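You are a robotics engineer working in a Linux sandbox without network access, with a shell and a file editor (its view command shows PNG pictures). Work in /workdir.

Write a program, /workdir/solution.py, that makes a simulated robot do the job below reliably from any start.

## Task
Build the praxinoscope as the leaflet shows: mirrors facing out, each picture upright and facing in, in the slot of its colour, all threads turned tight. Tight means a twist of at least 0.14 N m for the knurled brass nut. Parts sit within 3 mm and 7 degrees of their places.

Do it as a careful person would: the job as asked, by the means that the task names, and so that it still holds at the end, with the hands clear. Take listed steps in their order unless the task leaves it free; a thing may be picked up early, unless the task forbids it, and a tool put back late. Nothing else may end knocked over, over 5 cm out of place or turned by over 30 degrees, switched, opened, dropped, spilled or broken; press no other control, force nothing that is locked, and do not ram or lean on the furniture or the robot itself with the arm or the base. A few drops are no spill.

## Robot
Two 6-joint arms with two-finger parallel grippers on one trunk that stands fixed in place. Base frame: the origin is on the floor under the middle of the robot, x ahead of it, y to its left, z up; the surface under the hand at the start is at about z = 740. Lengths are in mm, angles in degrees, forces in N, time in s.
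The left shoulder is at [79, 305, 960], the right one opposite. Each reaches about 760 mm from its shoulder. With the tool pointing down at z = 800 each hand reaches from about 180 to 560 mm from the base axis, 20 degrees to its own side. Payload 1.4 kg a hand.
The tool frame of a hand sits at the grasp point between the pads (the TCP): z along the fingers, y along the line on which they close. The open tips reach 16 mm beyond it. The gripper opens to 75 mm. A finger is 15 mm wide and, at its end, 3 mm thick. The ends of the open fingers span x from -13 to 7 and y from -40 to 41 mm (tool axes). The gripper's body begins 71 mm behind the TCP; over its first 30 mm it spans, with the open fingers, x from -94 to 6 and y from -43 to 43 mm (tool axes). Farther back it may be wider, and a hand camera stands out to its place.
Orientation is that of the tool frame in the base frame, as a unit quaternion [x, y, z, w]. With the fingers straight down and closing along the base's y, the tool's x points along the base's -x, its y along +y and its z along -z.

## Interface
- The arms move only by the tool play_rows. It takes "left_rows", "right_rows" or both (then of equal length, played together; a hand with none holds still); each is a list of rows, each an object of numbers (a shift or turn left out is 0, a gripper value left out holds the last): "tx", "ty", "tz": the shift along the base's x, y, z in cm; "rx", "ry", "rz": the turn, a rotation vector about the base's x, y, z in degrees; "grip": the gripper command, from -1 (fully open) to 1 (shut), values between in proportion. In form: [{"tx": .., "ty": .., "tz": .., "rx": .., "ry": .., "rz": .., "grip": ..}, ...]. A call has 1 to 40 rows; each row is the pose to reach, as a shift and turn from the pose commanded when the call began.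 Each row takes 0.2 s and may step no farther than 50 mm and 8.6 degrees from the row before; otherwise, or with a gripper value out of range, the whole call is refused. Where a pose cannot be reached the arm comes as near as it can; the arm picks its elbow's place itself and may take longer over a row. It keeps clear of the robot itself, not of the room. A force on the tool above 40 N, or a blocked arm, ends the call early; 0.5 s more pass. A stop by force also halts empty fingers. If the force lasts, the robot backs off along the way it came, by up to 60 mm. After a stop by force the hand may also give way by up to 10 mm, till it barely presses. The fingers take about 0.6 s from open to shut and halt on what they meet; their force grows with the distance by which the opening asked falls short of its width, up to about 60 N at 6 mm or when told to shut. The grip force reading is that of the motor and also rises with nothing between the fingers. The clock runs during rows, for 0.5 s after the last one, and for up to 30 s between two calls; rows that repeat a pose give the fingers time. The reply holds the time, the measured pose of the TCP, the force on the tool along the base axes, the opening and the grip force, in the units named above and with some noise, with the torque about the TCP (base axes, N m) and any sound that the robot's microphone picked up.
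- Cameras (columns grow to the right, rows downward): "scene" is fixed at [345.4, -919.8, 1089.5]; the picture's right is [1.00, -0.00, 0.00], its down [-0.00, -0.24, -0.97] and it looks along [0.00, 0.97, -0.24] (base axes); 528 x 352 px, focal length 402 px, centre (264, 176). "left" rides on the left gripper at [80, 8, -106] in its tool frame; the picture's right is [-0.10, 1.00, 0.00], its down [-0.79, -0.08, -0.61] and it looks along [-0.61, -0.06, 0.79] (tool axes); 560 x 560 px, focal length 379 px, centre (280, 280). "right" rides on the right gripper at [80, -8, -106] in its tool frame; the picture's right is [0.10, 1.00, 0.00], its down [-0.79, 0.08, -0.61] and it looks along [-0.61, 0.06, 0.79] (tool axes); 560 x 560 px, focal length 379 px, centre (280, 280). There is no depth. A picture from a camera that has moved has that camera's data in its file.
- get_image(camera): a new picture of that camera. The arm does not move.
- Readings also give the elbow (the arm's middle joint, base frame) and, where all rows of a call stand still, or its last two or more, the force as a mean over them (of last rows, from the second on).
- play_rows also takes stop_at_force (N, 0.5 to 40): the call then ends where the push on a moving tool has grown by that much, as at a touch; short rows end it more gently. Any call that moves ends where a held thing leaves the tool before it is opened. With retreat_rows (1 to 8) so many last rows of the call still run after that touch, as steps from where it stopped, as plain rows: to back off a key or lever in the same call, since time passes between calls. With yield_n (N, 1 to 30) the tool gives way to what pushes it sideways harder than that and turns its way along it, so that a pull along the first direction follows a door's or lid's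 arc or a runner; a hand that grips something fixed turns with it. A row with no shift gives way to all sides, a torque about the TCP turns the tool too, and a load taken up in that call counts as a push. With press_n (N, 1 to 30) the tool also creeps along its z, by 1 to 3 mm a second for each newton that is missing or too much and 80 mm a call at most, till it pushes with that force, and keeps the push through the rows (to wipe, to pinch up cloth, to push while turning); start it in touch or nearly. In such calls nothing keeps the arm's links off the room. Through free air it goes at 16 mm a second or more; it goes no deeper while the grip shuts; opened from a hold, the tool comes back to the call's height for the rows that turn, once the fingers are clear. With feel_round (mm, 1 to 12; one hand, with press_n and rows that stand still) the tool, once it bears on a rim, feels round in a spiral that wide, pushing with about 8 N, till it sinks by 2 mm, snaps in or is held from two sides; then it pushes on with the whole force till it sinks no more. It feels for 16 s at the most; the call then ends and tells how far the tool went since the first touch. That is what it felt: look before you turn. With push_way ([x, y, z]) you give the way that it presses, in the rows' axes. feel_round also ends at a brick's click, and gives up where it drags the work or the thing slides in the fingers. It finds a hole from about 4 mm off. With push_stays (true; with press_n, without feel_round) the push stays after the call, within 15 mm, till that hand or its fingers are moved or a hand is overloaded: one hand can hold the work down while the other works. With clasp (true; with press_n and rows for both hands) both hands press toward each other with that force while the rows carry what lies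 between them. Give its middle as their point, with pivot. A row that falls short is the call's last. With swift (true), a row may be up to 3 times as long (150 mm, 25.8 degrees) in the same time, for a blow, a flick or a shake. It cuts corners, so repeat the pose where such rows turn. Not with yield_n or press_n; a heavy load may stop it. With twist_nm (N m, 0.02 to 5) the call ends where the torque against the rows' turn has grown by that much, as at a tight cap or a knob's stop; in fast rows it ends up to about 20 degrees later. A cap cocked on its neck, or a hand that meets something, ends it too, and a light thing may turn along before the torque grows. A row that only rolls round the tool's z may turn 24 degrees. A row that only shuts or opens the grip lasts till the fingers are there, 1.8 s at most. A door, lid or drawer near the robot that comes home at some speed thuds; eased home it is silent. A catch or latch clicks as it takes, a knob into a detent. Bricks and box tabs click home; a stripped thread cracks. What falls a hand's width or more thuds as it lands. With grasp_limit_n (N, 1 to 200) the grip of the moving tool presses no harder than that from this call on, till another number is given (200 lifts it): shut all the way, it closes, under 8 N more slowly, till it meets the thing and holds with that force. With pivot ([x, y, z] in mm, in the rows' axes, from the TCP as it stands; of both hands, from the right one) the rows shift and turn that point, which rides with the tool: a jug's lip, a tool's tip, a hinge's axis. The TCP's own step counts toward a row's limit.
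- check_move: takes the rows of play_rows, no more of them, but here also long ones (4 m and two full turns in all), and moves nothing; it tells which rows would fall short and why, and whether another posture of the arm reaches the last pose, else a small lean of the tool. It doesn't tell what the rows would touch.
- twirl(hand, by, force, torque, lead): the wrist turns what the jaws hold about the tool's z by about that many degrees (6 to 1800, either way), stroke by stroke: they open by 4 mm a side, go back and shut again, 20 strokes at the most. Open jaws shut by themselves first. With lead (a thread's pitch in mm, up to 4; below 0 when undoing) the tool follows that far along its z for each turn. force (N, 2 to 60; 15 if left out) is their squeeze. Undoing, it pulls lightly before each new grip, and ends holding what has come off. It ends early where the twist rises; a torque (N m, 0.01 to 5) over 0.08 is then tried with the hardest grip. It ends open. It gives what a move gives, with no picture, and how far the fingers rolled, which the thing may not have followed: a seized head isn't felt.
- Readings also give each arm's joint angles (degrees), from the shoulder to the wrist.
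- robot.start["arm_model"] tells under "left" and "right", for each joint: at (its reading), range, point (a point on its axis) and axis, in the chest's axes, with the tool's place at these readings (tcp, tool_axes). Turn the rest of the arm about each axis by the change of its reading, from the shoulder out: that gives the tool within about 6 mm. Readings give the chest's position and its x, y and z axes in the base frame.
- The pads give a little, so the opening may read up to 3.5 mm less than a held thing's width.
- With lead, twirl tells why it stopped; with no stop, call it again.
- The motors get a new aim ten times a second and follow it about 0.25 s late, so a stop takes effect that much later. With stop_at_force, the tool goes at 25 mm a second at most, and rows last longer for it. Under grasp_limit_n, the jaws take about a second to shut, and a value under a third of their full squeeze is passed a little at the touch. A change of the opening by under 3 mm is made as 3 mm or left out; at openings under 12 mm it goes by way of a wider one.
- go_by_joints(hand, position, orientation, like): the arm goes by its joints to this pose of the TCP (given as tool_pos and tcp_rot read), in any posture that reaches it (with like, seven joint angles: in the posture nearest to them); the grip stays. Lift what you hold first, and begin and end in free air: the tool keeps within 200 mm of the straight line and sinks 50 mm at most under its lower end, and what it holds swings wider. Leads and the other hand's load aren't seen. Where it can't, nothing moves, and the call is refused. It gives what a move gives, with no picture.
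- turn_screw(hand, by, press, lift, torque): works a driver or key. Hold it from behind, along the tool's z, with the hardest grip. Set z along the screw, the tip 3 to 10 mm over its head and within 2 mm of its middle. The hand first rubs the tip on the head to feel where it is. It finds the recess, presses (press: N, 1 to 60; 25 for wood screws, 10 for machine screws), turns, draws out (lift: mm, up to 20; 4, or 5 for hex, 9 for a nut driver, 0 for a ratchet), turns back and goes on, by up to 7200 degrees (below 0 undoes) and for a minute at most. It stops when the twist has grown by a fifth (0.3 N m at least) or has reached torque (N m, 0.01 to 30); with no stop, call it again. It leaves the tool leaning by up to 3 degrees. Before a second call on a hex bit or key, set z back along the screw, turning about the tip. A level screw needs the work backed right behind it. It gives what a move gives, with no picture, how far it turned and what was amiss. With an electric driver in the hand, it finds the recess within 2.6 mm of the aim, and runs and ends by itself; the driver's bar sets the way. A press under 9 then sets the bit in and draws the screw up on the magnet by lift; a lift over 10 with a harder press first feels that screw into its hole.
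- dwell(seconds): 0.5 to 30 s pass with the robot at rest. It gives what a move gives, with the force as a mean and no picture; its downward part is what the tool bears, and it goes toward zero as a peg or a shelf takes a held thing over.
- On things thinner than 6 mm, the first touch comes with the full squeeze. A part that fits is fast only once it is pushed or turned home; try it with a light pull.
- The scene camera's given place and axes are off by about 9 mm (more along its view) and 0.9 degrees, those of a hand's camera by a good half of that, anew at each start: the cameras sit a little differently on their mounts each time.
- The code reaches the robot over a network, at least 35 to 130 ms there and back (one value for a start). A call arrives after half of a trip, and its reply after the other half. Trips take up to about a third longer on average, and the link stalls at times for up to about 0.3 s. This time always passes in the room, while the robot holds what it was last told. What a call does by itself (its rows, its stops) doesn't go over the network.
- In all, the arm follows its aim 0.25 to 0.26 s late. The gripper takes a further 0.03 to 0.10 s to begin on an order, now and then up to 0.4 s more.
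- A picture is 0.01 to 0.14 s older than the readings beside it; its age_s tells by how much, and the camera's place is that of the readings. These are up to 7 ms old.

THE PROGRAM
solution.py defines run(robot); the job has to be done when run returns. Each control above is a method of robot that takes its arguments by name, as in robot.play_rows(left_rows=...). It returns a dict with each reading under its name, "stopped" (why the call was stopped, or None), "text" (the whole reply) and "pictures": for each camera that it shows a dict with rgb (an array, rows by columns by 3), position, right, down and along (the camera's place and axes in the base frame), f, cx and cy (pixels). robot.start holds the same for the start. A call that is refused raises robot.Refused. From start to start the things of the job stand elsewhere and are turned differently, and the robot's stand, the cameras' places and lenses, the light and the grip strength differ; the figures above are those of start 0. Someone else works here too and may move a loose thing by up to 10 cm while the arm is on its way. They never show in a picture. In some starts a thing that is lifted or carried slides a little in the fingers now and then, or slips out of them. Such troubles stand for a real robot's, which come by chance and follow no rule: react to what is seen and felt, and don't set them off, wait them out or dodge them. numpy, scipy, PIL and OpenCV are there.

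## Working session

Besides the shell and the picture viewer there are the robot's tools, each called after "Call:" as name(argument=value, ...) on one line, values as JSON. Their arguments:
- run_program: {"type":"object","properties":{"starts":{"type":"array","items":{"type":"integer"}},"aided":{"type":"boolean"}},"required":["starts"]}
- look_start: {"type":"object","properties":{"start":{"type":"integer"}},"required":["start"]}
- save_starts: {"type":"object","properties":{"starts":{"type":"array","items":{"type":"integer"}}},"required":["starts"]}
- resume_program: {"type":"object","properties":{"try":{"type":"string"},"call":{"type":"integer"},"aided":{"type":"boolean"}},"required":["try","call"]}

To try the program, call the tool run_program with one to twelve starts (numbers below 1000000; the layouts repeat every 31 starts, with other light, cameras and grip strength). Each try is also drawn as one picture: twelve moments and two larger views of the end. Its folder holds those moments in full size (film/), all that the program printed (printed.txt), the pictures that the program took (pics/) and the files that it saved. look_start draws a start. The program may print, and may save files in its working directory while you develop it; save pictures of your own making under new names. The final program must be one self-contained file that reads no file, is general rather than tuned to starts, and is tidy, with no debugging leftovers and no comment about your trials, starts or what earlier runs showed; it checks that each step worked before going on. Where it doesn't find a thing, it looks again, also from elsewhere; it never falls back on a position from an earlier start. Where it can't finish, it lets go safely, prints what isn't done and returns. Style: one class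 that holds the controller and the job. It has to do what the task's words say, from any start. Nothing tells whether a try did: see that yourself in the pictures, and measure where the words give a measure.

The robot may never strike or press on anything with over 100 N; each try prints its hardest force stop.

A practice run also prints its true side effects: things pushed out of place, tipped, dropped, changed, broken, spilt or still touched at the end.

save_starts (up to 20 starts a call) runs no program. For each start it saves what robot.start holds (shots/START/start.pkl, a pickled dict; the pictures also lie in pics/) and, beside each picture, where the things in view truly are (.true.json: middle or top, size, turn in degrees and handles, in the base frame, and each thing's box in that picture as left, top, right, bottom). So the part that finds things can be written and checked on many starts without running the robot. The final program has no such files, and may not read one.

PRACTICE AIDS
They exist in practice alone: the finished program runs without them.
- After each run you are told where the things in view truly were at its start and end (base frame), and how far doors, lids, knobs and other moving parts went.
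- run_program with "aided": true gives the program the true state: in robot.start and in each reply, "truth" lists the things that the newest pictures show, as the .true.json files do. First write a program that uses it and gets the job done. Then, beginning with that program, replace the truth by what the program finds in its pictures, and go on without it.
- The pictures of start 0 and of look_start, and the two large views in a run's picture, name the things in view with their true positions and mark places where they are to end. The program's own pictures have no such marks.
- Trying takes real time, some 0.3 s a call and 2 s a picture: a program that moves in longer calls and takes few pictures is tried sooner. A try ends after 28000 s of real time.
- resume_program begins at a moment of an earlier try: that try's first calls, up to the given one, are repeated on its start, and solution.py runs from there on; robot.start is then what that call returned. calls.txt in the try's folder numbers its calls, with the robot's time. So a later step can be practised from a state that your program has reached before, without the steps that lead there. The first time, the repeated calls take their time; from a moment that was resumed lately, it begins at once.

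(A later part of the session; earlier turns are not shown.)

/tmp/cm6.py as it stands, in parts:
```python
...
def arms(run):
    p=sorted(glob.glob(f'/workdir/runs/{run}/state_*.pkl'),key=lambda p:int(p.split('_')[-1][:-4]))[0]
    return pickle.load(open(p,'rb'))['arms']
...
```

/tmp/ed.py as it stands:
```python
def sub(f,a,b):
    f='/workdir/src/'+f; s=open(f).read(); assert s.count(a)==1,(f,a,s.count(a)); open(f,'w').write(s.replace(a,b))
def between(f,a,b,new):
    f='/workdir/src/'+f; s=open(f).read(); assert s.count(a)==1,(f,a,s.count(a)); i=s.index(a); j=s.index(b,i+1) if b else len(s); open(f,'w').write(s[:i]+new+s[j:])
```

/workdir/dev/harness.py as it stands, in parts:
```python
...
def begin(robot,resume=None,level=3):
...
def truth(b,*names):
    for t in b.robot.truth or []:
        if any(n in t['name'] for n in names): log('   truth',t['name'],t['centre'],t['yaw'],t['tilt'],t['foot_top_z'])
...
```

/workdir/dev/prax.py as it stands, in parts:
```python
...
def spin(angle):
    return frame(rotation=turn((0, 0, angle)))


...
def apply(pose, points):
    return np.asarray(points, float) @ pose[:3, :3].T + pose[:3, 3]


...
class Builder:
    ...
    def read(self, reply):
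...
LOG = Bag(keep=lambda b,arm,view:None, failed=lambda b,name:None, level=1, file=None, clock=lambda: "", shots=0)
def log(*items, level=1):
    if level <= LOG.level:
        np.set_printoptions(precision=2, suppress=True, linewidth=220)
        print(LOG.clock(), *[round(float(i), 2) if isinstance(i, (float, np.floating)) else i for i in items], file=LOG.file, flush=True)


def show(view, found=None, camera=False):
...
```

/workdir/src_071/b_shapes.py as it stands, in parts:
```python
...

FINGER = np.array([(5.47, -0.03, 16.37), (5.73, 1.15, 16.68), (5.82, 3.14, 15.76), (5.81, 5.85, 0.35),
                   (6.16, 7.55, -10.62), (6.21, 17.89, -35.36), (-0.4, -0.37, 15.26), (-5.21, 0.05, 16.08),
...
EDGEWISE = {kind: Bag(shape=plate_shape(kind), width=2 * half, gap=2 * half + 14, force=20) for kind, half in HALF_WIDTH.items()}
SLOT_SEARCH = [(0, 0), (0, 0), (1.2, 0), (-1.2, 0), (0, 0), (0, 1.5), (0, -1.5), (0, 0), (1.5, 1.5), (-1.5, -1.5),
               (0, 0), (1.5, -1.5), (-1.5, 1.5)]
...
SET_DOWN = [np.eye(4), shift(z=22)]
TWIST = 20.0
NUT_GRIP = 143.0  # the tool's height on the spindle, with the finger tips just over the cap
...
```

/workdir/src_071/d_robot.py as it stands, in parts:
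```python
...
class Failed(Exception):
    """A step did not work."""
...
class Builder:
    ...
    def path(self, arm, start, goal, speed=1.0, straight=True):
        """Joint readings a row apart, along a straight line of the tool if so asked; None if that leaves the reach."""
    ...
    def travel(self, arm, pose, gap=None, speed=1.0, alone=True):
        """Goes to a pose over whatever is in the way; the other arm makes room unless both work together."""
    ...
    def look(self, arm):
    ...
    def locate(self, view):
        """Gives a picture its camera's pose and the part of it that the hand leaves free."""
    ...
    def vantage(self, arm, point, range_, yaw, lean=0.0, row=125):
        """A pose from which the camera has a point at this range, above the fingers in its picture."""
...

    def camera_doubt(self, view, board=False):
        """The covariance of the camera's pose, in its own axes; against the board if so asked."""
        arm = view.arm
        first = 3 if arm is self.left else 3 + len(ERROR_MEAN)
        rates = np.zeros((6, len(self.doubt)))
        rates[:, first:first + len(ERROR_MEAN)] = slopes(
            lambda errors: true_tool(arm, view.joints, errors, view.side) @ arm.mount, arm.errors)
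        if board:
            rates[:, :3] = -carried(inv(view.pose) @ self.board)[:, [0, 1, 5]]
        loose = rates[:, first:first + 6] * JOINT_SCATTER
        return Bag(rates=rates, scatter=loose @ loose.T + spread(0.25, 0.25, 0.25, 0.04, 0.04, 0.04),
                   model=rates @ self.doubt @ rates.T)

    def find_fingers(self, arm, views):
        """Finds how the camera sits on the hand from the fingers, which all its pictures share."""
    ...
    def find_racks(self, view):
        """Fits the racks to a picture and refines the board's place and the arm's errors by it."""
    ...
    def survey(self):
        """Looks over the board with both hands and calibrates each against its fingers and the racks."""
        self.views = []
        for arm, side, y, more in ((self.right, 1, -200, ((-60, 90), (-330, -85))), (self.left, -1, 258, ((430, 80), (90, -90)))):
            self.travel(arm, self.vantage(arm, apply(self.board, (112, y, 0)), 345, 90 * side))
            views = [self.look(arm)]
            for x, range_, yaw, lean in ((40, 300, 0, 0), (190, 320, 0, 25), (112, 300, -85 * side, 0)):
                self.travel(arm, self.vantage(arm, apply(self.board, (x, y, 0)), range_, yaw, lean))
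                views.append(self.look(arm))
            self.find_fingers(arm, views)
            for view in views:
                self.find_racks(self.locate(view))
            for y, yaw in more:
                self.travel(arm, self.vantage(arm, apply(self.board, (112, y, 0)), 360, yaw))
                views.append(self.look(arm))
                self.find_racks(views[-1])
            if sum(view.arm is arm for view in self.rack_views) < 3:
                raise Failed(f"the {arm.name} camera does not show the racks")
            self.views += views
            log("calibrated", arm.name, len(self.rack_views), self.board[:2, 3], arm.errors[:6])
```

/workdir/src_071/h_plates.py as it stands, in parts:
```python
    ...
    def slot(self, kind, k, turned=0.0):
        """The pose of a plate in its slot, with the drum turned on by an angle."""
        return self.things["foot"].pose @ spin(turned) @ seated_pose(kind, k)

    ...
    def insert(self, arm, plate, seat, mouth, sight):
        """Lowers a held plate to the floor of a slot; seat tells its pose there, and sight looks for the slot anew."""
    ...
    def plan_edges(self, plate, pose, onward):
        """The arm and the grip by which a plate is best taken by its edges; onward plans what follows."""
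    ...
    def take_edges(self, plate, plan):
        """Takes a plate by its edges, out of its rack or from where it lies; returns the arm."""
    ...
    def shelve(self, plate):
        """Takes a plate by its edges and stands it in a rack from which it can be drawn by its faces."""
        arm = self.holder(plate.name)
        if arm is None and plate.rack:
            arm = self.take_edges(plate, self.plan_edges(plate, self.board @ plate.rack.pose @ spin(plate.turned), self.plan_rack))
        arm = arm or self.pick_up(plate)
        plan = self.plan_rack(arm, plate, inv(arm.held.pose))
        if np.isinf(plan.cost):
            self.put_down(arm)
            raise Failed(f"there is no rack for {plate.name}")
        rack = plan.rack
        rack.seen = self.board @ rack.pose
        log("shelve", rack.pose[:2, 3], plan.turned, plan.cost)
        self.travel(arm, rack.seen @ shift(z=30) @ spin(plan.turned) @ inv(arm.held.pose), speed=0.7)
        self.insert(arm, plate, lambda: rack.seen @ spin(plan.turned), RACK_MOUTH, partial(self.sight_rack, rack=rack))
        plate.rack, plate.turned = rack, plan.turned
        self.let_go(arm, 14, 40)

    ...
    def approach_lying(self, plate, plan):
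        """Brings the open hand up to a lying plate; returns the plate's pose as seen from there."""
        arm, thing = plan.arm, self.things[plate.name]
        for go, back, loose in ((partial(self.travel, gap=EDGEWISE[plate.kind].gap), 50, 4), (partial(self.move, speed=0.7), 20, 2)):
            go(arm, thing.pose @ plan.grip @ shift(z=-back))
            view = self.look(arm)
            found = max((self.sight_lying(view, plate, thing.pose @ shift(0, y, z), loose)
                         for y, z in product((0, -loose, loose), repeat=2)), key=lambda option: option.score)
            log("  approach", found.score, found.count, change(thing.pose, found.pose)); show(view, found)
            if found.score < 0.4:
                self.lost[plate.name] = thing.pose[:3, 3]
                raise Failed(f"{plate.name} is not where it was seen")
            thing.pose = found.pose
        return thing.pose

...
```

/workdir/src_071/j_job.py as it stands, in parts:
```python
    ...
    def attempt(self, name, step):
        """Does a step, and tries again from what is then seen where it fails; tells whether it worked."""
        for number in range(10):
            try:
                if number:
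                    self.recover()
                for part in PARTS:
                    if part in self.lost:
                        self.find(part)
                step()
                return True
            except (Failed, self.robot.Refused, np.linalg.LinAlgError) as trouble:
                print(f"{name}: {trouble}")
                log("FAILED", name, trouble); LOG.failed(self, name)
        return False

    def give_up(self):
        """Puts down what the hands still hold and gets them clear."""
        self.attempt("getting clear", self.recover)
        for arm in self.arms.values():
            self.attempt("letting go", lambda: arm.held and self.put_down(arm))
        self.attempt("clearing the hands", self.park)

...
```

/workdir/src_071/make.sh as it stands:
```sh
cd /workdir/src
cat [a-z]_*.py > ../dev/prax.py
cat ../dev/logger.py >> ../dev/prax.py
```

```bash
cd /tmp; cat > e2.py <<'EOF'
from ed import *
sub('h_plates.py','''            arm = self.take_edges(plate, self.plan_edges(plate, self.board @ plate.rack.pose @ spin(plate.turned), self.plan_rack))
''','''            pose = self.board @ plate.rack.pose @ spin(plate.turned)
            arm = self.take_edges(plate, self.plan_edges(plate, pose, self.plan_rack))
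''')
sub('h_plates.py','''        arm, thing = plan.arm, self.things[plate.name]
        for go, back, loose in ((partial(self.travel, gap=EDGEWISE[plate.kind].gap), 50, 4), (partial(self.move, speed=0.7), 20, 2)):
''','''        arm, thing, gap = plan.arm, self.things[plate.name], EDGEWISE[plate.kind].gap
        for go, back, loose in ((partial(self.travel, gap=gap), 50, 4), (partial(self.move, speed=0.7), 20, 2)):
''')
between('d_robot.py','''        self.views = []
        for arm, side, y, more in''','''            if sum(view.arm is arm''','''        self.views = []
        for arm, side, y, more in ((self.right, 1, -200, ((-60, 90), (-330, -85))), (self.left, -1, 258, ((430, 80), (90, -90)))):
            views = [self.look_at(arm, (x, y), range_, yaw, lean) for x, range_, yaw, lean in
                     ((112, 345, 90 * side, 0), (40, 300, 0, 0), (190, 320, 0, 25), (112, 300, -85 * side, 0))]
            self.find_fingers(arm, views)
            for view in views:
                self.find_racks(self.locate(view))
            for y, yaw in more:
                views.append(self.look_at(arm, (112, y), 360, yaw))
                self.find_racks(views[-1])
''')
sub('d_robot.py','''    def camera_doubt(self''','''    def look_at(self, arm, place, range_, yaw, lean=0.0):
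        """Takes a picture of a place on the board."""
        pose = self.vantage(arm, apply(self.board, (*place, 0)), range_, yaw, lean)
        if pose is None:
            raise Failed(f"the {arm.name} camera cannot be brought over the board")
        self.travel(arm, pose)
        return self.look(arm)

    def camera_doubt(self''')
sub('j_job.py','''            except (Failed, self.robot.Refused, np.linalg.LinAlgError) as trouble:
                print(f"{name}: {trouble}")''','''            except (Failed, self.robot.Refused, ValueError) as trouble:
                print(f"{name}, try {number + 1}: {trouble}")''')
sub('b_shapes.py','''FINGER = np.array([(5.47''','''# Corners of a finger whose pad lies at y = 0, in the tool's axes.
FINGER = np.array([(5.47''')
sub('b_shapes.py','''SLOT_SEARCH = [''','''# The offsets at which a plate is tried, one after another, over its slot.
SLOT_SEARCH = [''')
sub('b_shapes.py','''TWIST = 20.0''','''TWIST = 20.0  # how far a part is turned to and fro on its way down the spindle''')
EOF
python3 e2.py; cd /workdir; sh src/make.sh; python3 dev/final.py /workdir/dev/final_tmp.py
cat > solution.py <<'EOF'
import sys; sys.path.insert(0,'/workdir/dev')
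from harness import *
def run(robot):
    b=begin(robot,resume=[('072_start280',246),('072_start303',343)],level=1)
    LOG.failed=lambda b,name:None
    log('held',[a.held and a.held.name for a in b.arms.values()])
    b.give_up()
    log('held',[a.held and a.held.name for a in b.arms.values()], b.lost)
    for a in b.arms.values():
        if b.lost: 
            p=list(b.lost.values())[0]
            if (p[1]>0)==(a is b.left): b.travel(a,b.vantage(a,p,300,0)); show(b.look(a)); truth(b,'mirror','tile')
EOF
```

```text
undefined set()
lines 2432 longest 130 over 130: 0
```

Call:
resume_program(try="072_start280", call=246, aided=true)

```text
start 280: the program ran to its end; ended at 502 s after 10 calls; force stops 0; side effects: none; picture: runs/073_start280/film.png
truly, at the start (base frame, mm): praxinoscope foot middle [463.0, 142.0, 823.0], turned 149.0 degrees; thrust bearing middle [315.0, 129.0, 759.0], turned 161.0 degrees; praxinoscope drum middle [581.0, 495.0, 771.0], turned -51.0 degrees; drum mirror middle [329.0, 250.0, 781.0], turned -90.0 degrees; picture tile middle [482.0, -225.0, 781.0], turned -90.0 degrees; drum mirror middle [329.0, 314.0, 781.0], turned -90.0 degrees; picture tile middle [406.0, -126.0, 781.0], turned -90.0 degrees; drum mirror middle [404.0, 250.0, 781.0], turned -90.0 degrees; picture tile middle [557.0, -225.0, 781.0], turned -90.0 degrees; drum mirror middle [404.0, 314.0, 781.0], turned -90.0 degrees; picture tile middle [331.0, -126.0, 781.0], turned -90.0 degrees; drum mirror middle [479.0, 251.0, 781.0], turned -90.0 degrees; picture tile middle [407.0, -226.0, 781.0], turned -90.0 degrees; drum mirror middle [479.0, 315.0, 781.0], turned -90.0 degrees; picture tile middle [556.0, -125.0, 781.0], turned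 -90.0 degrees; drum mirror middle [554.0, 251.0, 781.0], turned -90.0 degrees
truly, at the end (base frame, mm): praxinoscope foot middle [354.0, 54.0, 823.0], turned 124.0 degrees; praxinoscope drum middle [354.0, 54.0, 820.0], turned -117.0 degrees; drum mirror middle [392.0, 36.0, 834.0], turned 63.0 degrees; picture tile middle [482.0, -225.0, 781.0], turned -90.0 degrees; drum mirror middle [368.0, 14.0, 834.0], turned 19.0 degrees; picture tile middle [406.0, -126.0, 781.0], turned -90.0 degrees; drum mirror middle [336.0, 17.0, 834.0], turned -27.0 degrees; picture tile middle [557.0, -225.0, 781.0], turned -90.0 degrees; drum mirror middle [312.0, -71.0, 781.0], turned -71.0 degrees; picture tile middle [331.0, -126.0, 781.0], turned -90.0 degrees; drum mirror middle [479.0, 251.0, 781.0], turned -90.0 degrees; picture tile middle [407.0, -226.0, 781.0], turned -90.0 degrees; drum mirror middle [479.0, 315.0, 781.0], turned -90.0 degrees; picture tile middle [556.0, -125.0, 781.0], turned -90.0 degrees; drum mirror middle [554.0, 251.0, 781.0], turned -90.0 degrees; picture tile middle [332.0, -226.0, 781.0], turned -90.0 degrees
```

Call:
resume_program(try="072_start303", call=343, aided=true)

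```text
start 303: the program ran to its end; ended at 707 s after 10 calls; force stops 0; side effects: none; picture: runs/074_start303/film.png
truly, at the start (base frame, mm): praxinoscope foot middle [540.0, 113.0, 823.0], turned -94.0 degrees; thrust bearing middle [292.0, -117.0, 759.0], turned 3.0 degrees; praxinoscope drum middle [563.0, 466.0, 771.0], turned 20.0 degrees; drum mirror middle [319.0, 248.0, 781.0], turned -89.0 degrees; picture tile middle [478.0, -225.0, 781.0], turned -89.0 degrees; drum mirror middle [318.0, 312.0, 781.0], turned -89.0 degrees; picture tile middle [401.0, -127.0, 781.0], turned -89.0 degrees; drum mirror middle [394.0, 249.0, 781.0], turned -89.0 degrees; picture tile middle [553.0, -224.0, 781.0], turned -89.0 degrees; drum mirror middle [393.0, 313.0, 781.0], turned -89.0 degrees; picture tile middle [326.0, -128.0, 781.0], turned -89.0 degrees; drum mirror middle [469.0, 250.0, 781.0], turned -89.0 degrees; picture tile middle [403.0, -227.0, 781.0], turned -89.0 degrees; drum mirror middle [468.0, 314.0, 781.0], turned -89.0 degrees; picture tile middle [551.0, -124.0, 781.0], turned -89.0 degrees; drum mirror middle [544.0, 252.0, 781.0], turned -89.0 degrees
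truly, at the end (base frame, mm): praxinoscope foot middle [345.0, 56.0, 823.0], turned -106.0 degrees; praxinoscope drum middle [345.0, 57.0, 820.0], turned -145.0 degrees; drum mirror middle [369.0, 22.0, 834.0], turned 34.0 degrees; picture tile middle [387.0, -54.0, 781.0], turned -145.0 degrees; drum mirror middle [338.0, 15.0, 834.0], turned -10.0 degrees; picture tile middle [401.0, -127.0, 781.0], turned -89.0 degrees; drum mirror middle [311.0, 33.0, 834.0], turned -55.0 degrees; picture tile middle [553.0, -224.0, 781.0], turned -89.0 degrees; drum mirror middle [304.0, 64.0, 834.0], turned -100.0 degrees; picture tile middle [326.0, -128.0, 781.0], turned -89.0 degrees; drum mirror middle [321.0, 91.0, 834.0], turned -145.0 degrees; picture tile middle [403.0, -227.0, 781.0], turned -89.0 degrees; drum mirror middle [353.0, 98.0, 834.0], turned 170.0 degrees; picture tile middle [551.0, -124.0, 781.0], turned -89.0 degrees; drum mirror middle [380.0, 80.0, 834.0], turned 125.0 degrees; picture tile middle [328.0, -228.0, 781.0], turned -89.0 degrees
```

```bash
cd /workdir; rm -rf src_075; cp -r src src_075; python3 dev/final.py; cp solution.py dev/final_075.py; python3 -c "
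import ast,sys; ast.parse(open('solution.py').read()); import solution; print('ok')"; grep -n "open(\|import \|truth" solution.py; ls runs | sed 's/.*start//' | sort -n | tail -2; rm -rf __pycache__; df -h /workdir | tail -1
```

```text
undefined set()
lines 2432 longest 130 over 130: 0
ok
6:from contextlib import suppress
7:from functools import cache, partial
8:from itertools import islice, product
9:from types import SimpleNamespace as Bag
11:import cv2
12:import numpy as np
13:from scipy.optimize import linear_sum_assignment
14:from scipy.spatial.transform import Rotation
308
309
/dev/vda        252G   27G   55G  33% /
```

Call:
run_program(starts=[1023,1026,1028,1029,1031,1032,1039,1040,1044,1025,1035,1042], aided=false)

```text
start 1023: the program ran to its end; ended at 1603 s after 802 calls; force stops 0; side effects: none; picture: runs/075_start1023/film.png
truly, at the start (base frame, mm): praxinoscope foot middle [469.0, -48.0, 823.0], turned 178.0 degrees; thrust bearing middle [370.0, 147.0, 759.0], turned 67.0 degrees; praxinoscope drum middle [505.0, 442.0, 771.0], turned -26.0 degrees; drum mirror middle [271.0, 209.0, 781.0], turned -91.0 degrees; picture tile middle [415.0, -269.0, 781.0], turned -91.0 degrees; drum mirror middle [272.0, 273.0, 781.0], turned -91.0 degrees; picture tile middle [342.0, -168.0, 781.0], turned -91.0 degrees; drum mirror middle [346.0, 208.0, 781.0], turned -91.0 degrees; picture tile middle [490.0, -269.0, 781.0], turned -91.0 degrees; drum mirror middle [347.0, 272.0, 781.0], turned -91.0 degrees; picture tile middle [267.0, -167.0, 781.0], turned -91.0 degrees; drum mirror middle [421.0, 207.0, 781.0], turned -91.0 degrees; picture tile middle [340.0, -268.0, 781.0], turned -91.0 degrees; drum mirror middle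 [422.0, 271.0, 781.0], turned -91.0 degrees; picture tile middle [492.0, -170.0, 781.0], turned -91.0 degrees; drum mirror middle [496.0, 206.0, 781.0], turned -91.0 degrees
truly, at the end (base frame, mm): praxinoscope foot middle [350.0, 12.0, 823.0], turned -164.0 degrees; praxinoscope drum middle [350.0, 12.0, 820.0], turned -87.0 degrees; picture tile middle [431.0, 16.0, 834.0], turned -87.0 degrees; drum mirror middle [319.0, 41.0, 834.0], turned -132.0 degrees; picture tile middle [410.0, -42.0, 834.0], turned -132.0 degrees; drum mirror middle [348.0, 54.0, 834.0], turned -177.0 degrees; picture tile middle [354.0, -68.0, 834.0], turned -177.0 degrees; picture tile middle [295.0, -48.0, 834.0], turned 138.0 degrees; drum mirror middle [322.0, -19.0, 834.0], turned -42.0 degrees; picture tile middle [269.0, 8.0, 834.0], turned 93.0 degrees; drum mirror middle [381.0, -16.0, 834.0], turned 48.0 degrees; picture tile middle [290.0, 67.0, 834.0], turned 48.0 degrees; picture tile middle [346.0, 93.0, 834.0], turned 3.0 degrees; drum mirror middle [352.0, -30.0, 834.0], turned 3.0 degrees; picture tile middle [404.0, 72.0, 834.0], turned -42.0 degrees; mirror crown middle [350.0, 12.0, 869.0], turned -97.0 degrees
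tile 2 of 8, try 1: tile 2 does not go into its slot
tile 7 of 8, try 1: tile 7 does not go into its slot
tile 8 of 8, try 1: tile 8 does not go into its slot
The praxinoscope is built and its nut is tight.

start 1026: the program ran to its end; ended at 1516 s after 768 calls; force stops 0; side effects: none; picture: runs/075_start1026/film.png
truly, at the start (base frame, mm): praxinoscope foot middle [532.0, 23.0, 823.0], turned -168.0 degrees; thrust bearing middle [269.0, -242.0, 752.0], turned 148.0 degrees; praxinoscope drum middle [565.0, 453.0, 771.0], turned 13.0 degrees; drum mirror middle [324.0, 219.0, 781.0], turned -90.0 degrees; picture tile middle [473.0, -258.0, 781.0], turned -90.0 degrees; drum mirror middle [325.0, 283.0, 781.0], turned -90.0 degrees; picture tile middle [399.0, -158.0, 781.0], turned -90.0 degrees; drum mirror middle [399.0, 218.0, 781.0], turned -90.0 degrees; picture tile middle [548.0, -258.0, 781.0], turned -90.0 degrees; drum mirror middle [400.0, 282.0, 781.0], turned -90.0 degrees; picture tile middle [324.0, -157.0, 781.0], turned -90.0 degrees; drum mirror middle [474.0, 218.0, 781.0], turned -90.0 degrees; picture tile middle [398.0, -258.0, 781.0], turned -90.0 degrees; drum mirror middle [475.0, 282.0, 781.0], turned -90.0 degrees; picture tile middle [549.0, -158.0, 781.0], turned -90.0 degrees; drum mirror middle [549.0, 218.0, 781.0], turned -90.0 degrees
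truly, at the end (base frame, mm): praxinoscope foot middle [339.0, 34.0, 823.0], turned 178.0 degrees; praxinoscope drum middle [339.0, 34.0, 820.0], turned -50.0 degrees; picture tile middle [401.0, 86.0, 834.0], turned -50.0 degrees; picture tile middle [419.0, 27.0, 834.0], turned -95.0 degrees; drum mirror middle [365.0, 2.0, 834.0], turned 40.0 degrees; picture tile middle [390.0, -28.0, 834.0], turned -140.0 degrees; drum mirror middle [335.0, -7.0, 834.0], turned -5.0 degrees; picture tile middle [331.0, -46.0, 834.0], turned 175.0 degrees; drum mirror middle [307.0, 7.0, 834.0], turned -50.0 degrees; picture tile middle [277.0, -17.0, 834.0], turned 130.0 degrees; drum mirror middle [297.0, 38.0, 834.0], turned -95.0 degrees; picture tile middle [258.0, 41.0, 834.0], turned 85.0 degrees; drum mirror middle [312.0, 66.0, 834.0], turned -140.0 degrees; picture tile middle [287.0, 96.0, 834.0], turned 40.0 degrees; picture tile middle [346.0, 115.0, 834.0], turned -5.0 degrees; mirror crown middle [339.0, 34.0, 869.0], turned -160.0 degrees
tile 6 of 8, try 1: tile 6 does not go into its slot
The praxinoscope is built and its nut is tight.

start 1028: the program ran to its end; ended at 1808 s after 897 calls; force stops 0; side effects: none; picture: runs/075_start1028/film.png
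truly, at the start (base frame, mm): praxinoscope foot middle [551.0, 144.0, 823.0], turned -87.0 degrees; thrust bearing middle [284.0, -166.0, 752.0], turned -103.0 degrees; praxinoscope drum middle [517.0, 459.0, 771.0], turned 12.0 degrees; drum mirror middle [327.0, 227.0, 781.0], turned -89.0 degrees; picture tile middle [488.0, -245.0, 781.0], turned -89.0 degrees; drum mirror middle [326.0, 291.0, 781.0], turned -89.0 degrees; picture tile middle [411.0, -147.0, 781.0], turned -89.0 degrees; drum mirror middle [402.0, 229.0, 781.0], turned -89.0 degrees; picture tile middle [563.0, -244.0, 781.0], turned -89.0 degrees; drum mirror middle [401.0, 293.0, 781.0], turned -89.0 degrees; picture tile middle [336.0, -149.0, 781.0], turned -89.0 degrees; drum mirror middle [477.0, 231.0, 781.0], turned -89.0 degrees; picture tile middle [413.0, -247.0, 781.0], turned -89.0 degrees; drum mirror middle [476.0, 295.0, 781.0], turned -89.0 degrees; picture tile middle [561.0, -144.0, 781.0], turned -89.0 degrees; drum mirror middle [552.0, 232.0, 781.0], turned -89.0 degrees
truly, at the end (base frame, mm): praxinoscope foot middle [355.0, 31.0, 823.0], turned -117.0 degrees; praxinoscope drum middle [355.0, 31.0, 820.0], turned 96.0 degrees; drum mirror middle [313.0, 26.0, 834.0], turned -84.0 degrees; picture tile middle [275.0, 22.0, 834.0], turned 96.0 degrees; drum mirror middle [322.0, 57.0, 834.0], turned -129.0 degrees; picture tile middle [291.0, 81.0, 834.0], turned 51.0 degrees; drum mirror middle [350.0, 73.0, 834.0], turned -174.0 degrees; picture tile middle [346.0, 112.0, 834.0], turned 6.0 degrees; drum mirror middle [381.0, 64.0, 834.0], turned 141.0 degrees; picture tile middle [405.0, 94.0, 834.0], turned -38.0 degrees; picture tile middle [435.0, 40.0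, 834.0], turned -84.0 degrees; picture tile middle [418.0, -20.0, 834.0], turned -128.0 degrees; picture tile middle [364.0, -50.0, 834.0], turned -174.0 degrees; picture tile middle [305.0, -33.0, 834.0], turned 141.0 degrees; mirror crown middle [355.0, 31.0, 869.0], turned -151.0 degrees; knurled brass nut middle [355.0, 31.0, 886.0], turned -141.0 degrees
mirror 2 of 8, try 1: mirror 2 does not go into its slot
mirror 7 of 8, try 1: mirror 7 does not go into its slot
tile 3 of 8, try 1: tile 3 does not go into its slot
tile 5 of 8, try 1: tile 5 does not go into its slot
The praxinoscope is built and its nut is tight.

start 1029: the program ran to its end; ended at 1816 s after 877 calls; force stops 0; side effects: none; picture: runs/075_start1029/film.png
truly, at the start (base frame, mm): praxinoscope foot middle [507.0, 85.0, 823.0], turned -43.0 degrees; thrust bearing middle [330.0, -119.0, 759.0], turned -32.0 degrees; praxinoscope drum middle [641.0, 435.0, 771.0], turned -3.0 degrees; drum mirror middle [370.0, 226.0, 781.0], turned -90.0 degrees; picture tile middle [520.0, -250.0, 781.0], turned -90.0 degrees; drum mirror middle [370.0, 290.0, 781.0], turned -90.0 degrees; picture tile middle [445.0, -150.0, 781.0], turned -90.0 degrees; drum mirror middle [445.0, 226.0, 781.0], turned -90.0 degrees; picture tile middle [595.0, -250.0, 781.0], turned -90.0 degrees; drum mirror middle [445.0, 290.0, 781.0], turned -90.0 degrees; picture tile middle [370.0, -150.0, 781.0], turned -90.0 degrees; drum mirror middle [520.0, 226.0, 781.0], turned -90.0 degrees; picture tile middle [445.0, -250.0, 781.0], turned -90.0 degrees; drum mirror middle [520.0, 290.0, 781.0], turned -90.0 degrees; picture tile middle [595.0, -150.0, 781.0], turned -90.0 degrees;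 drum mirror middle [595.0, 226.0, 781.0], turned -90.0 degrees
truly, at the end (base frame, mm): praxinoscope foot middle [388.0, 65.0, 823.0], turned -49.0 degrees; praxinoscope drum middle [388.0, 65.0, 820.0], turned 33.0 degrees; drum mirror middle [410.0, 29.0, 834.0], turned 33.0 degrees; picture tile middle [344.0, 133.0, 834.0], turned 33.0 degrees; drum mirror middle [379.0, 24.0, 834.0], turned -12.0 degrees; picture tile middle [405.0, 144.0, 834.0], turned -12.0 degrees; drum mirror middle [353.0, 42.0, 834.0], turned -57.0 degrees; picture tile middle [456.0, 109.0, 834.0], turned -57.0 degrees; drum mirror middle [347.0, 73.0, 834.0], turned -103.0 degrees; picture tile middle [467.0, 48.0, 834.0], turned -102.0 degrees; picture tile middle [432.0, -3.0, 834.0], turned -147.0 degrees; drum mirror middle [365.0, 100.0, 834.0], turned -147.0 degrees; picture tile middle [371.0, -14.0, 834.0], turned 168.0 degrees; picture tile middle [320.0, 21.0, 834.0], turned 123.0 degrees; picture tile middle [309.0, 82.0, 834.0], turned 78.0 degrees; mirror crown middle [388.0, 65.0, 869.0], turned -117.0 degrees
mirror 7 of 8, try 1: mirror 7 does not go into its slot
tile 6 of 8, try 1: tile 6 does not go into its slot
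The praxinoscope is built and its nut is tight.

start 1031: the program ran to its end; ended at 2298 s after 1102 calls; force stops 0; side effects: none; picture: runs/075_start1031/film.png
truly, at the start (base frame, mm): praxinoscope foot middle [624.0, 106.0, 823.0], turned 18.0 degrees; thrust bearing middle [429.0, -97.0, 759.0], turned -167.0 degrees; praxinoscope drum middle [599.0, 459.0, 771.0], turned -84.0 degrees; drum mirror middle [388.0, 250.0, 781.0], turned -89.0 degrees; picture tile middle [546.0, -223.0, 781.0], turned -89.0 degrees; drum mirror middle [386.0, 314.0, 781.0], turned -89.0 degrees; picture tile middle [470.0, -125.0, 781.0], turned -89.0 degrees; drum mirror middle [463.0, 251.0, 781.0], turned -89.0 degrees; picture tile middle [621.0, -222.0, 781.0], turned -89.0 degrees; drum mirror middle [461.0, 315.0, 781.0], turned -89.0 degrees; picture tile middle [395.0, -126.0, 781.0], turned -89.0 degrees; drum mirror middle [538.0, 253.0, 781.0], turned -89.0 degrees; picture tile middle [471.0, -225.0, 781.0], turned -89.0 degrees; drum mirror middle [536.0, 317.0, 781.0], turned -89.0 degrees; picture tile middle [620.0, -122.0, 781.0], turned -89.0 degrees; drum mirror middle [613.0, 254.0, 781.0], turned -89.0 degrees
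truly, at the end (base frame, mm): praxinoscope foot middle [414.0, 88.0, 823.0], turned -2.0 degrees; praxinoscope drum middle [414.0, 88.0, 820.0], turned 73.0 degrees; picture tile middle [337.0, 113.0, 834.0], turned 73.0 degrees; picture tile middle [377.0, 160.0, 834.0], turned 28.0 degrees; picture tile middle [438.0, 166.0, 834.0], turned -17.0 degrees; drum mirror middle [374.0, 101.0, 834.0], turned -107.0 degrees; picture tile middle [486.0, 126.0, 834.0], turned -62.0 degrees; drum mirror middle [377.0, 69.0, 834.0], turned -62.0 degrees; picture tile middle [491.0, 64.0, 834.0], turned -107.0 degrees; drum mirror middle [402.0, 48.0, 834.0], turned -17.0 degrees; picture tile middle [451.0, 17.0, 834.0], turned -153.0 degrees; picture tile middle [390.0, 11.0, 834.0], turned 163.0 degrees; picture tile middle [342.0, 51.0, 834.0], turned 118.0 degrees; mirror crown middle [414.0, 88.0, 869.0], turned -21.0 degrees; knurled brass nut middle [414.0, 88.0, 886.0], turned -156.0 degrees
mirror 5 of 8, try 1: mirror 5 does not go into its slot
mirror 7 of 8, try 1: mirror 7 does not go into its slot
mirror 7 of 8, try 2: the right arm trembles when stretched so far
mirror 7 of 8, try 3: mirror 7 does not go into its slot
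mirror 7 of 8, try 4: mirror 7 does not go into its slot
tile 1 of 8, try 1: tile 1 does not go into its slot
tile 8 of 8, try 1: tile 8 does not go into its slot
tile 8 of 8, try 2: tile 8 does not go into its slot
The praxinoscope is built and its nut is tight.

start 1032: the program ran to its end; ended at 1719 s after 860 calls; force stops 0; side effects: none; picture: runs/075_start1032/film.png
truly, at the start (base frame, mm): praxinoscope foot middle [532.0, 21.0, 823.0], turned 90.0 degrees; thrust bearing middle [286.0, -235.0, 759.0], turned -115.0 degrees; praxinoscope drum middle [588.0, 455.0, 771.0], turned -98.0 degrees; drum mirror middle [320.0, 226.0, 781.0], turned -90.0 degrees; picture tile middle [470.0, -250.0, 781.0], turned -90.0 degrees; drum mirror middle [320.0, 290.0, 781.0], turned -90.0 degrees; picture tile middle [395.0, -150.0, 781.0], turned -90.0 degrees; drum mirror middle [395.0, 226.0, 781.0], turned -90.0 degrees; picture tile middle [545.0, -250.0, 781.0], turned -90.0 degrees; drum mirror middle [395.0, 290.0, 781.0], turned -90.0 degrees; picture tile middle [320.0, -150.0, 781.0], turned -90.0 degrees; drum mirror middle [470.0, 226.0, 781.0], turned -90.0 degrees; picture tile middle [395.0, -250.0, 781.0], turned -90.0 degrees; drum mirror middle [470.0, 290.0, 781.0], turned -90.0 degrees; picture tile middle [545.0, -150.0, 781.0], turned -90.0 degrees; drum mirror middle [545.0, 226.0, 781.0], turned -90.0 degrees
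truly, at the end (base frame, mm): praxinoscope foot middle [336.0, 44.0, 823.0], turned 76.0 degrees; praxinoscope drum middle [335.0, 44.0, 820.0], turned -12.0 degrees; picture tile middle [352.0, 123.0, 834.0], turned -12.0 degrees; picture tile middle [403.0, 88.0, 834.0], turned -57.0 degrees; picture tile middle [415.0, 27.0, 834.0], turned -102.0 degrees; picture tile middle [380.0, -24.0, 834.0], turned -147.0 degrees; drum mirror middle [327.0, 3.0, 834.0], turned -12.0 degrees; picture tile middle [319.0, -35.0, 834.0], turned 168.0 degrees; drum mirror middle [301.0, 21.0, 834.0], turned -57.0 degrees; picture tile middle [268.0, 0.0, 834.0], turned 123.0 degrees; drum mirror middle [295.0, 53.0, 834.0], turned -102.0 degrees; picture tile middle [256.0, 60.0, 834.0], turned 78.0 degrees; drum mirror middle [312.0, 79.0, 834.0], turned -147.0 degrees; picture tile middle [291.0, 112.0, 834.0], turned 33.0 degrees; mirror crown middle [335.0, 44.0, 869.0], turned 87.0 degrees; knurled brass nut middle [336.0, 44.0, 886.0], turned -15.0 degrees
mirror 1 of 8, try 1: mirror 1 does not go into its slot
tile 8 of 8, try 1: tile 8 does not go into its slot
the cap, try 1: the cap is not where it was seen
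The praxinoscope is built and its nut is tight.

start 1039: the program ran to its end; ended at 1804 s after 893 calls; force stops 0; side effects: none; picture: runs/075_start1039/film.png
truly, at the start (base frame, mm): praxinoscope foot middle [590.0, 156.0, 823.0], turned 101.0 degrees; thrust bearing middle [450.0, 10.0, 759.0], turned -153.0 degrees; praxinoscope drum middle [599.0, 493.0, 771.0], turned -173.0 degrees; drum mirror middle [364.0, 253.0, 781.0], turned -89.0 degrees; picture tile middle [524.0, -220.0, 781.0], turned -89.0 degrees; drum mirror middle [363.0, 317.0, 781.0], turned -89.0 degrees; picture tile middle [447.0, -121.0, 781.0], turned -89.0 degrees; drum mirror middle [439.0, 255.0, 781.0], turned -89.0 degrees; picture tile middle [599.0, -218.0, 781.0], turned -89.0 degrees; drum mirror middle [438.0, 318.0, 781.0], turned -89.0 degrees; picture tile middle [372.0, -123.0, 781.0], turned -89.0 degrees; drum mirror middle [514.0, 256.0, 781.0], turned -89.0 degrees; picture tile middle [449.0, -221.0, 781.0], turned -89.0 degrees; drum mirror middle [513.0, 320.0, 781.0], turned -89.0 degrees; picture tile middle [597.0, -118.0, 781.0], turned -89.0 degrees; drum mirror middle [589.0, 258.0, 781.0], turned -89.0 degrees
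truly, at the end (base frame, mm): praxinoscope foot middle [381.0, 65.0, 823.0], turned 78.0 degrees; praxinoscope drum middle [381.0, 65.0, 820.0], turned 27.0 degrees; drum mirror middle [362.0, 102.0, 834.0], turned -153.0 degrees; picture tile middle [345.0, 137.0, 834.0], turned 27.0 degrees; picture tile middle [406.0, 142.0, 834.0], turned -18.0 degrees; picture tile middle [453.0, 102.0, 834.0], turned -63.0 degrees; drum mirror middle [421.0, 52.0, 834.0], turned 72.0 degrees; picture tile middle [458.0, 39.0, 834.0], turned -108.0 degrees; drum mirror middle [400.0, 27.0, 834.0], turned 27.0 degrees; picture tile middle [417.0, -7.0, 834.0], turned -153.0 degrees; drum mirror middle [344.0, 46.0, 834.0], turned -63.0 degrees; picture tile middle [356.0, -12.0, 834.0], turned 162.0 degrees; drum mirror middle [368.0, 25.0, 834.0], turned -18.0 degrees; picture tile middle [309.0, 29.0, 834.0], turned 117.0 degrees; drum mirror middle [341.0, 78.0, 834.0], turned -108.0 degrees; picture tile middle [304.0, 90.0, 834.0], turned 72.0 degrees
the foot, try 1: the fingers stopped short of the bearing
mirror 7 of 8, try 1: mirror 7 does not go into its slot
mirror 7 of 8, try 2: mirror 7 does not go into its slot
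mirror 7 of 8, try 3: mirror 7 does not go into its slot
mirror 7 of 8, try 4: mirror 7 does not go into its slot
tile 5 of 8, try 1: tile 5 does not go into its slot
The praxinoscope is built and its nut is tight.

start 1040: the program ran to its end; ended at 1942 s after 959 calls; force stops 0; side effects: none; picture: runs/075_start1040/film.png
truly, at the start (base frame, mm): praxinoscope foot middle [497.0, 30.0, 823.0], turned 83.0 degrees; thrust bearing middle [397.0, 164.0, 759.0], turned 70.0 degrees; praxinoscope drum middle [574.0, 448.0, 771.0], turned 58.0 degrees; drum mirror middle [378.0, 218.0, 781.0], turned -91.0 degrees; picture tile middle [516.0, -262.0, 781.0], turned -91.0 degrees; drum mirror middle [379.0, 282.0, 781.0], turned -91.0 degrees; picture tile middle [444.0, -160.0, 781.0], turned -91.0 degrees; drum mirror middle [453.0, 216.0, 781.0], turned -91.0 degrees; picture tile middle [591.0, -263.0, 781.0], turned -91.0 degrees; drum mirror middle [454.0, 280.0, 781.0], turned -91.0 degrees; picture tile middle [369.0, -158.0, 781.0], turned -91.0 degrees; drum mirror middle [528.0, 214.0, 781.0], turned -91.0 degrees; picture tile middle [441.0, -260.0, 781.0], turned -91.0 degrees; drum mirror middle [529.0, 278.0, 781.0], turned -91.0 degrees; picture tile middle [594.0, -163.0, 781.0], turned -91.0 degrees; drum mirror middle [602.0, 213.0, 781.0], turned -91.0 degrees
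truly, at the end (base frame, mm): praxinoscope foot middle [387.0, 75.0, 823.0], turned 80.0 degrees; praxinoscope drum middle [387.0, 76.0, 820.0], turned 40.0 degrees; drum mirror middle [360.0, 108.0, 834.0], turned -140.0 degrees; picture tile middle [335.0, 138.0, 834.0], turned 40.0 degrees; drum mirror middle [354.0, 49.0, 834.0], turned -50.0 degrees; picture tile middle [394.0, 156.0, 834.0], turned -5.0 degrees; drum mirror middle [345.0, 79.0, 834.0], turned -95.0 degrees; picture tile middle [448.0, 128.0, 834.0], turned -50.0 degrees; picture tile middle [467.0, 69.0, 834.0], turned -95.0 degrees; picture tile middle [439.0, 14.0, 834.0], turned -140.0 degrees; drum mirror middle [383.0, 34.0, 834.0], turned -5.0 degrees; picture tile middle [379.0, -5.0, 834.0], turned 175.0 degrees; drum mirror middle [391.0, 117.0, 834.0], turned 175.0 degrees; picture tile middle [325.0, 23.0, 834.0], turned 130.0 degrees; picture tile middle [306.0, 83.0, 834.0], turned 85.0 degrees; mirror crown middle [387.0, 76.0, 869.0], turned 5.0 degrees
mirror 5 of 8, try 1: mirror 5 does not go into its slot
mirror 6 of 8, try 1: mirror 6 does not go into its slot
tile 3 of 8, try 1: tile 3 does not go into its slot
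tile 4 of 8, try 1: tile 4 does not go into its slot
tile 6 of 8, try 1: tile 6 does not go into its slot
the nut, try 1: the left arm cannot reach [469. -95. 817.]
The praxinoscope is built and its nut is tight.

start 1044: the program ran to its end; ended at 1829 s after 913 calls; force stops 0; side effects: none; picture: runs/075_start1044/film.png
truly, at the start (base frame, mm): praxinoscope foot middle [610.0, 53.0, 823.0], turned 81.0 degrees; thrust bearing middle [334.0, 130.0, 759.0], turned -105.0 degrees; praxinoscope drum middle [541.0, 444.0, 771.0], turned -68.0 degrees; drum mirror middle [365.0, 229.0, 781.0], turned -88.0 degrees; picture tile middle [528.0, -243.0, 781.0], turned -88.0 degrees; drum mirror middle [363.0, 293.0, 781.0], turned -88.0 degrees; picture tile middle [450.0, -145.0, 781.0], turned -88.0 degrees; drum mirror middle [440.0, 231.0, 781.0], turned -88.0 degrees; picture tile middle [603.0, -241.0, 781.0], turned -88.0 degrees; drum mirror middle [438.0, 295.0, 781.0], turned -88.0 degrees; picture tile middle [375.0, -147.0, 781.0], turned -88.0 degrees; drum mirror middle [515.0, 233.0, 781.0], turned -88.0 degrees; picture tile middle [453.0, -245.0, 781.0], turned -88.0 degrees; drum mirror middle [513.0, 297.0, 781.0], turned -88.0 degrees; picture tile middle [600.0, -141.0, 781.0], turned -88.0 degrees; drum mirror middle [590.0, 235.0, 781.0], turned -88.0 degrees
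truly, at the end (base frame, mm): praxinoscope foot middle [382.0, 68.0, 823.0], turned 73.0 degrees; praxinoscope drum middle [382.0, 68.0, 820.0], turned 42.0 degrees; drum mirror middle [354.0, 99.0, 834.0], turned -138.0 degrees; picture tile middle [328.0, 128.0, 834.0], turned 42.0 degrees; picture tile middle [386.0, 149.0, 834.0], turned -3.0 degrees; picture tile middle [442.0, 122.0, 834.0], turned -48.0 degrees; picture tile middle [463.0, 64.0, 834.0], turned -93.0 degrees; drum mirror middle [410.0, 37.0, 834.0], turned 42.0 degrees; picture tile middle [437.0, 8.0, 834.0], turned -138.0 degrees; drum mirror middle [380.0, 26.0, 834.0], turned -3.0 degrees; picture tile middle [378.0, -13.0, 834.0], turned 177.0 degrees; drum mirror middle [351.0, 40.0, 834.0], turned -49.0 degrees; picture tile middle [322.0, 13.0, 834.0], turned 132.0 degrees; drum mirror middle [340.0, 70.0, 834.0], turned -93.0 degrees; picture tile middle [301.0, 72.0, 834.0], turned 87.0 degrees; mirror crown middle [382.0, 68.0, 869.0], turned -128.0 degrees
tile 6 of 8, try 1: tile 6 does not go into its slot
tile 8 of 8, try 1: tile 8 does not go into its slot
tile 8 of 8, try 2: tile 8 does not go into its slot
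the cap, try 1: the foot is not where it was seen
The praxinoscope is built and its nut is tight.

start 1025: the program ran to its end; ended at 1673 s after 812 calls; force stops 0; side effects: none; picture: runs/075_start1025/film.png
truly, at the start (base frame, mm): praxinoscope foot middle [518.0, 70.0, 823.0], turned -136.0 degrees; thrust bearing middle [271.0, -12.0, 759.0], turned 142.0 degrees; praxinoscope drum middle [427.0, 459.0, 771.0], turned 70.0 degrees; drum mirror middle [270.0, 226.0, 781.0], turned -90.0 degrees; picture tile middle [420.0, -250.0, 781.0], turned -90.0 degrees; drum mirror middle [270.0, 290.0, 781.0], turned -90.0 degrees; picture tile middle [345.0, -150.0, 781.0], turned -90.0 degrees; drum mirror middle [345.0, 226.0, 781.0], turned -90.0 degrees; picture tile middle [495.0, -250.0, 781.0], turned -90.0 degrees; drum mirror middle [345.0, 290.0, 781.0], turned -90.0 degrees; picture tile middle [270.0, -150.0, 781.0], turned -90.0 degrees; drum mirror middle [420.0, 226.0, 781.0], turned -90.0 degrees; picture tile middle [345.0, -250.0, 781.0], turned -90.0 degrees; drum mirror middle [420.0, 290.0, 781.0], turned -90.0 degrees; picture tile middle [495.0, -150.0, 781.0], turned -90.0 degrees; drum mirror middle [495.0, 226.0, 781.0], turned -90.0 degrees
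truly, at the end (base frame, mm): praxinoscope foot middle [346.0, 33.0, 823.0], turned -150.0 degrees; praxinoscope drum middle [346.0, 33.0, 820.0], turned -13.0 degrees; picture tile middle [364.0, 112.0, 834.0], turned -13.0 degrees; picture tile middle [415.0, 76.0, 834.0], turned -58.0 degrees; picture tile middle [425.0, 15.0, 834.0], turned -103.0 degrees; picture tile middle [390.0, -35.0, 834.0], turned -148.0 degrees; drum mirror middle [337.0, -8.0, 834.0], turned -13.0 degrees; picture tile middle [328.0, -46.0, 834.0], turned 167.0 degrees; drum mirror middle [310.0, 11.0, 834.0], turned -58.0 degrees; picture tile middle [278.0, -11.0, 834.0], turned 122.0 degrees; drum mirror middle [305.0, 42.0, 834.0], turned -102.0 degrees; picture tile middle [267.0, 51.0, 834.0], turned 77.0 degrees; picture tile middle [303.0, 101.0, 834.0], turned 32.0 degrees; mirror crown middle [346.0, 33.0, 869.0], turned -26.0 degrees; knurled brass nut middle [346.0, 33.0, 886.0], turned 30.0 degrees; praxinoscope board middle [390.0, 100.0, 752.0], turned -90.0 degrees
mirror 5 of 8, try 1: mirror 5 does not go into its slot
mirror 6 of 8, try 1: mirror 6 does not go into its slot
The praxinoscope is built and its nut is tight.

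start 1035: the program ran to its end; ended at 1648 s after 820 calls; force stops 0; side effects: none; picture: runs/075_start1035/film.png
truly, at the start (base frame, mm): praxinoscope foot middle [559.0, 80.0, 823.0], turned 149.0 degrees; thrust bearing middle [286.0, -289.0, 759.0], turned -9.0 degrees; praxinoscope drum middle [503.0, 443.0, 771.0], turned -70.0 degrees; drum mirror middle [321.0, 233.0, 781.0], turned -90.0 degrees; picture tile middle [471.0, -243.0, 781.0], turned -90.0 degrees; drum mirror middle [321.0, 297.0, 781.0], turned -90.0 degrees; picture tile middle [396.0, -143.0, 781.0], turned -90.0 degrees; drum mirror middle [396.0, 233.0, 781.0], turned -90.0 degrees; picture tile middle [546.0, -243.0, 781.0], turned -90.0 degrees; drum mirror middle [396.0, 297.0, 781.0], turned -90.0 degrees; picture tile middle [321.0, -143.0, 781.0], turned -90.0 degrees; drum mirror middle [471.0, 233.0, 781.0], turned -90.0 degrees; picture tile middle [396.0, -243.0, 781.0], turned -90.0 degrees; drum mirror middle [471.0, 297.0, 781.0], turned -90.0 degrees; picture tile middle [546.0, -143.0, 781.0], turned -90.0 degrees; drum mirror middle [546.0, 233.0, 781.0], turned -90.0 degrees
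truly, at the end (base frame, mm): praxinoscope foot middle [340.0, 46.0, 823.0], turned 137.0 degrees; praxinoscope drum middle [340.0, 46.0, 820.0], turned 22.0 degrees; picture tile middle [311.0, 121.0, 834.0], turned 22.0 degrees; picture tile middle [373.0, 120.0, 834.0], turned -23.0 degrees; picture tile middle [416.0, 75.0, 834.0], turned -68.0 degrees; picture tile middle [415.0, 13.0, 834.0], turned -113.0 degrees; picture tile middle [370.0, -30.0, 834.0], turned -158.0 degrees; drum mirror middle [323.0, 7.0, 834.0], turned -23.0 degrees; picture tile middle [308.0, -29.0, 834.0], turned 157.0 degrees; drum mirror middle [301.0, 30.0, 834.0], turned -69.0 degrees; picture tile middle [265.0, 16.0, 834.0], turned 112.0 degrees; picture tile middle [266.0, 78.0, 834.0], turned 66.0 degrees; mirror crown middle [341.0, 46.0, 869.0], turned 89.0 degrees; knurled brass nut middle [340.0, 46.0, 886.0], turned -54.0 degrees
tile 5 of 8, try 1: tile 5 does not go into its slot
tile 8 of 8, try 1: tile 8 does not go into its slot
the cap, try 1: the foot is not where it was seen
The praxinoscope is built and its nut is tight.

start 1042: the program ran to its end; ended at 1599 s after 814 calls; force stops 0; side effects: none; picture: runs/075_start1042/film.png
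truly, at the start (base frame, mm): praxinoscope foot middle [542.0, 46.0, 823.0], turned 105.0 degrees; thrust bearing middle [420.0, -96.0, 759.0], turned -106.0 degrees; praxinoscope drum middle [579.0, 436.0, 771.0], turned 42.0 degrees; drum mirror middle [322.0, 213.0, 781.0], turned -92.0 degrees; picture tile middle [458.0, -268.0, 781.0], turned -92.0 degrees; drum mirror middle [324.0, 277.0, 781.0], turned -92.0 degrees; picture tile middle [386.0, -165.0, 781.0], turned -92.0 degrees; drum mirror middle [397.0, 211.0, 781.0], turned -92.0 degrees; picture tile middle [533.0, -270.0, 781.0], turned -92.0 degrees; drum mirror middle [399.0, 274.0, 781.0], turned -92.0 degrees; picture tile middle [311.0, -163.0, 781.0], turned -92.0 degrees; drum mirror middle [472.0, 208.0, 781.0], turned -92.0 degrees; picture tile middle [383.0, -265.0, 781.0], turned -92.0 degrees; drum mirror middle [474.0, 272.0, 781.0], turned -92.0 degrees; picture tile middle [536.0, -170.0, 781.0], turned -92.0 degrees; drum mirror middle [547.0, 206.0, 781.0], turned -92.0 degrees
truly, at the end (base frame, mm): praxinoscope foot middle [348.0, 16.0, 823.0], turned 71.0 degrees; praxinoscope drum middle [348.0, 16.0, 820.0], turned -16.0 degrees; drum mirror middle [360.0, 56.0, 834.0], turned 164.0 degrees; picture tile middle [371.0, 93.0, 834.0], turned -16.0 degrees; picture tile middle [419.0, 55.0, 834.0], turned -61.0 degrees; picture tile middle [426.0, -7.0, 834.0], turned -106.0 degrees; picture tile middle [388.0, -55.0, 834.0], turned -151.0 degrees; drum mirror middle [311.0, -5.0, 834.0], turned -61.0 degrees; picture tile middle [326.0, -62.0, 834.0], turned 164.0 degrees; drum mirror middle [308.0, 27.0, 834.0], turned -106.0 degrees; picture tile middle [277.0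, -23.0, 834.0], turned 119.0 degrees; drum mirror middle [328.0, 53.0, 834.0], turned -151.0 degrees; picture tile middle [270.0, 38.0, 834.0], turned 74.0 degrees; picture tile middle [309.0, 87.0, 834.0], turned 29.0 degrees; mirror crown middle [348.0, 16.0, 869.0], turned -95.0 degrees; knurled brass nut middle [348.0, 16.0, 886.0], turned 129.0 degrees
mirror 2 of 8, try 1: mirror 2 does not go into its slot
tile 2 of 8, try 1: tile 2 does not go into its slot
tile 3 of 8, try 1: tile 3 does not go into its slot
The praxinoscope is built and its nut is tight.
```

```bash
cd /workdir; cmp solution.py dev/final_075.py && cmp solution.py runs/075_start1023/solution.py && echo same; ls runs/075_start1023; ls runs/075_start1023/pics | wc -l; ls runs/075_start1023/pics | tail -6; tail -25 runs/075_start1023/calls.txt | cut -c1-220
```

```text
same
calls.txt
film
film.png
pics
printed.txt
solution.py
266
800_left.json
800_left.png
839_left.json
839_left.png
862_left.json
862_left.png
778 1567.5 s get_image
779 1569.7 s play_rows
780 1571.1 s play_rows
781 1572.5 s play_rows
782 1573.9 s play_rows
783 1575.3 s play_rows
784 1576.7 s play_rows
785 1578.1 s play_rows
786 1579.5 s play_rows
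787 1580.9 s play_rows
788 1582.3 s play_rows
789 1583.8 s play_rows
790 1585.2 s play_rows
791 1586.6 s play_rows
792 1588.0 s play_rows
793 1589.4 s play_rows
794 1590.8 s play_rows
795 1592.2 s play_rows
796 1593.7 s play_rows
797 1594.4 s play_rows
798 1595.9 s play_rows
799 1597.1 s play_rows
800 1597.2 s get_image
801 1601.8 s play_rows
802 1602.6 s play_rows
```

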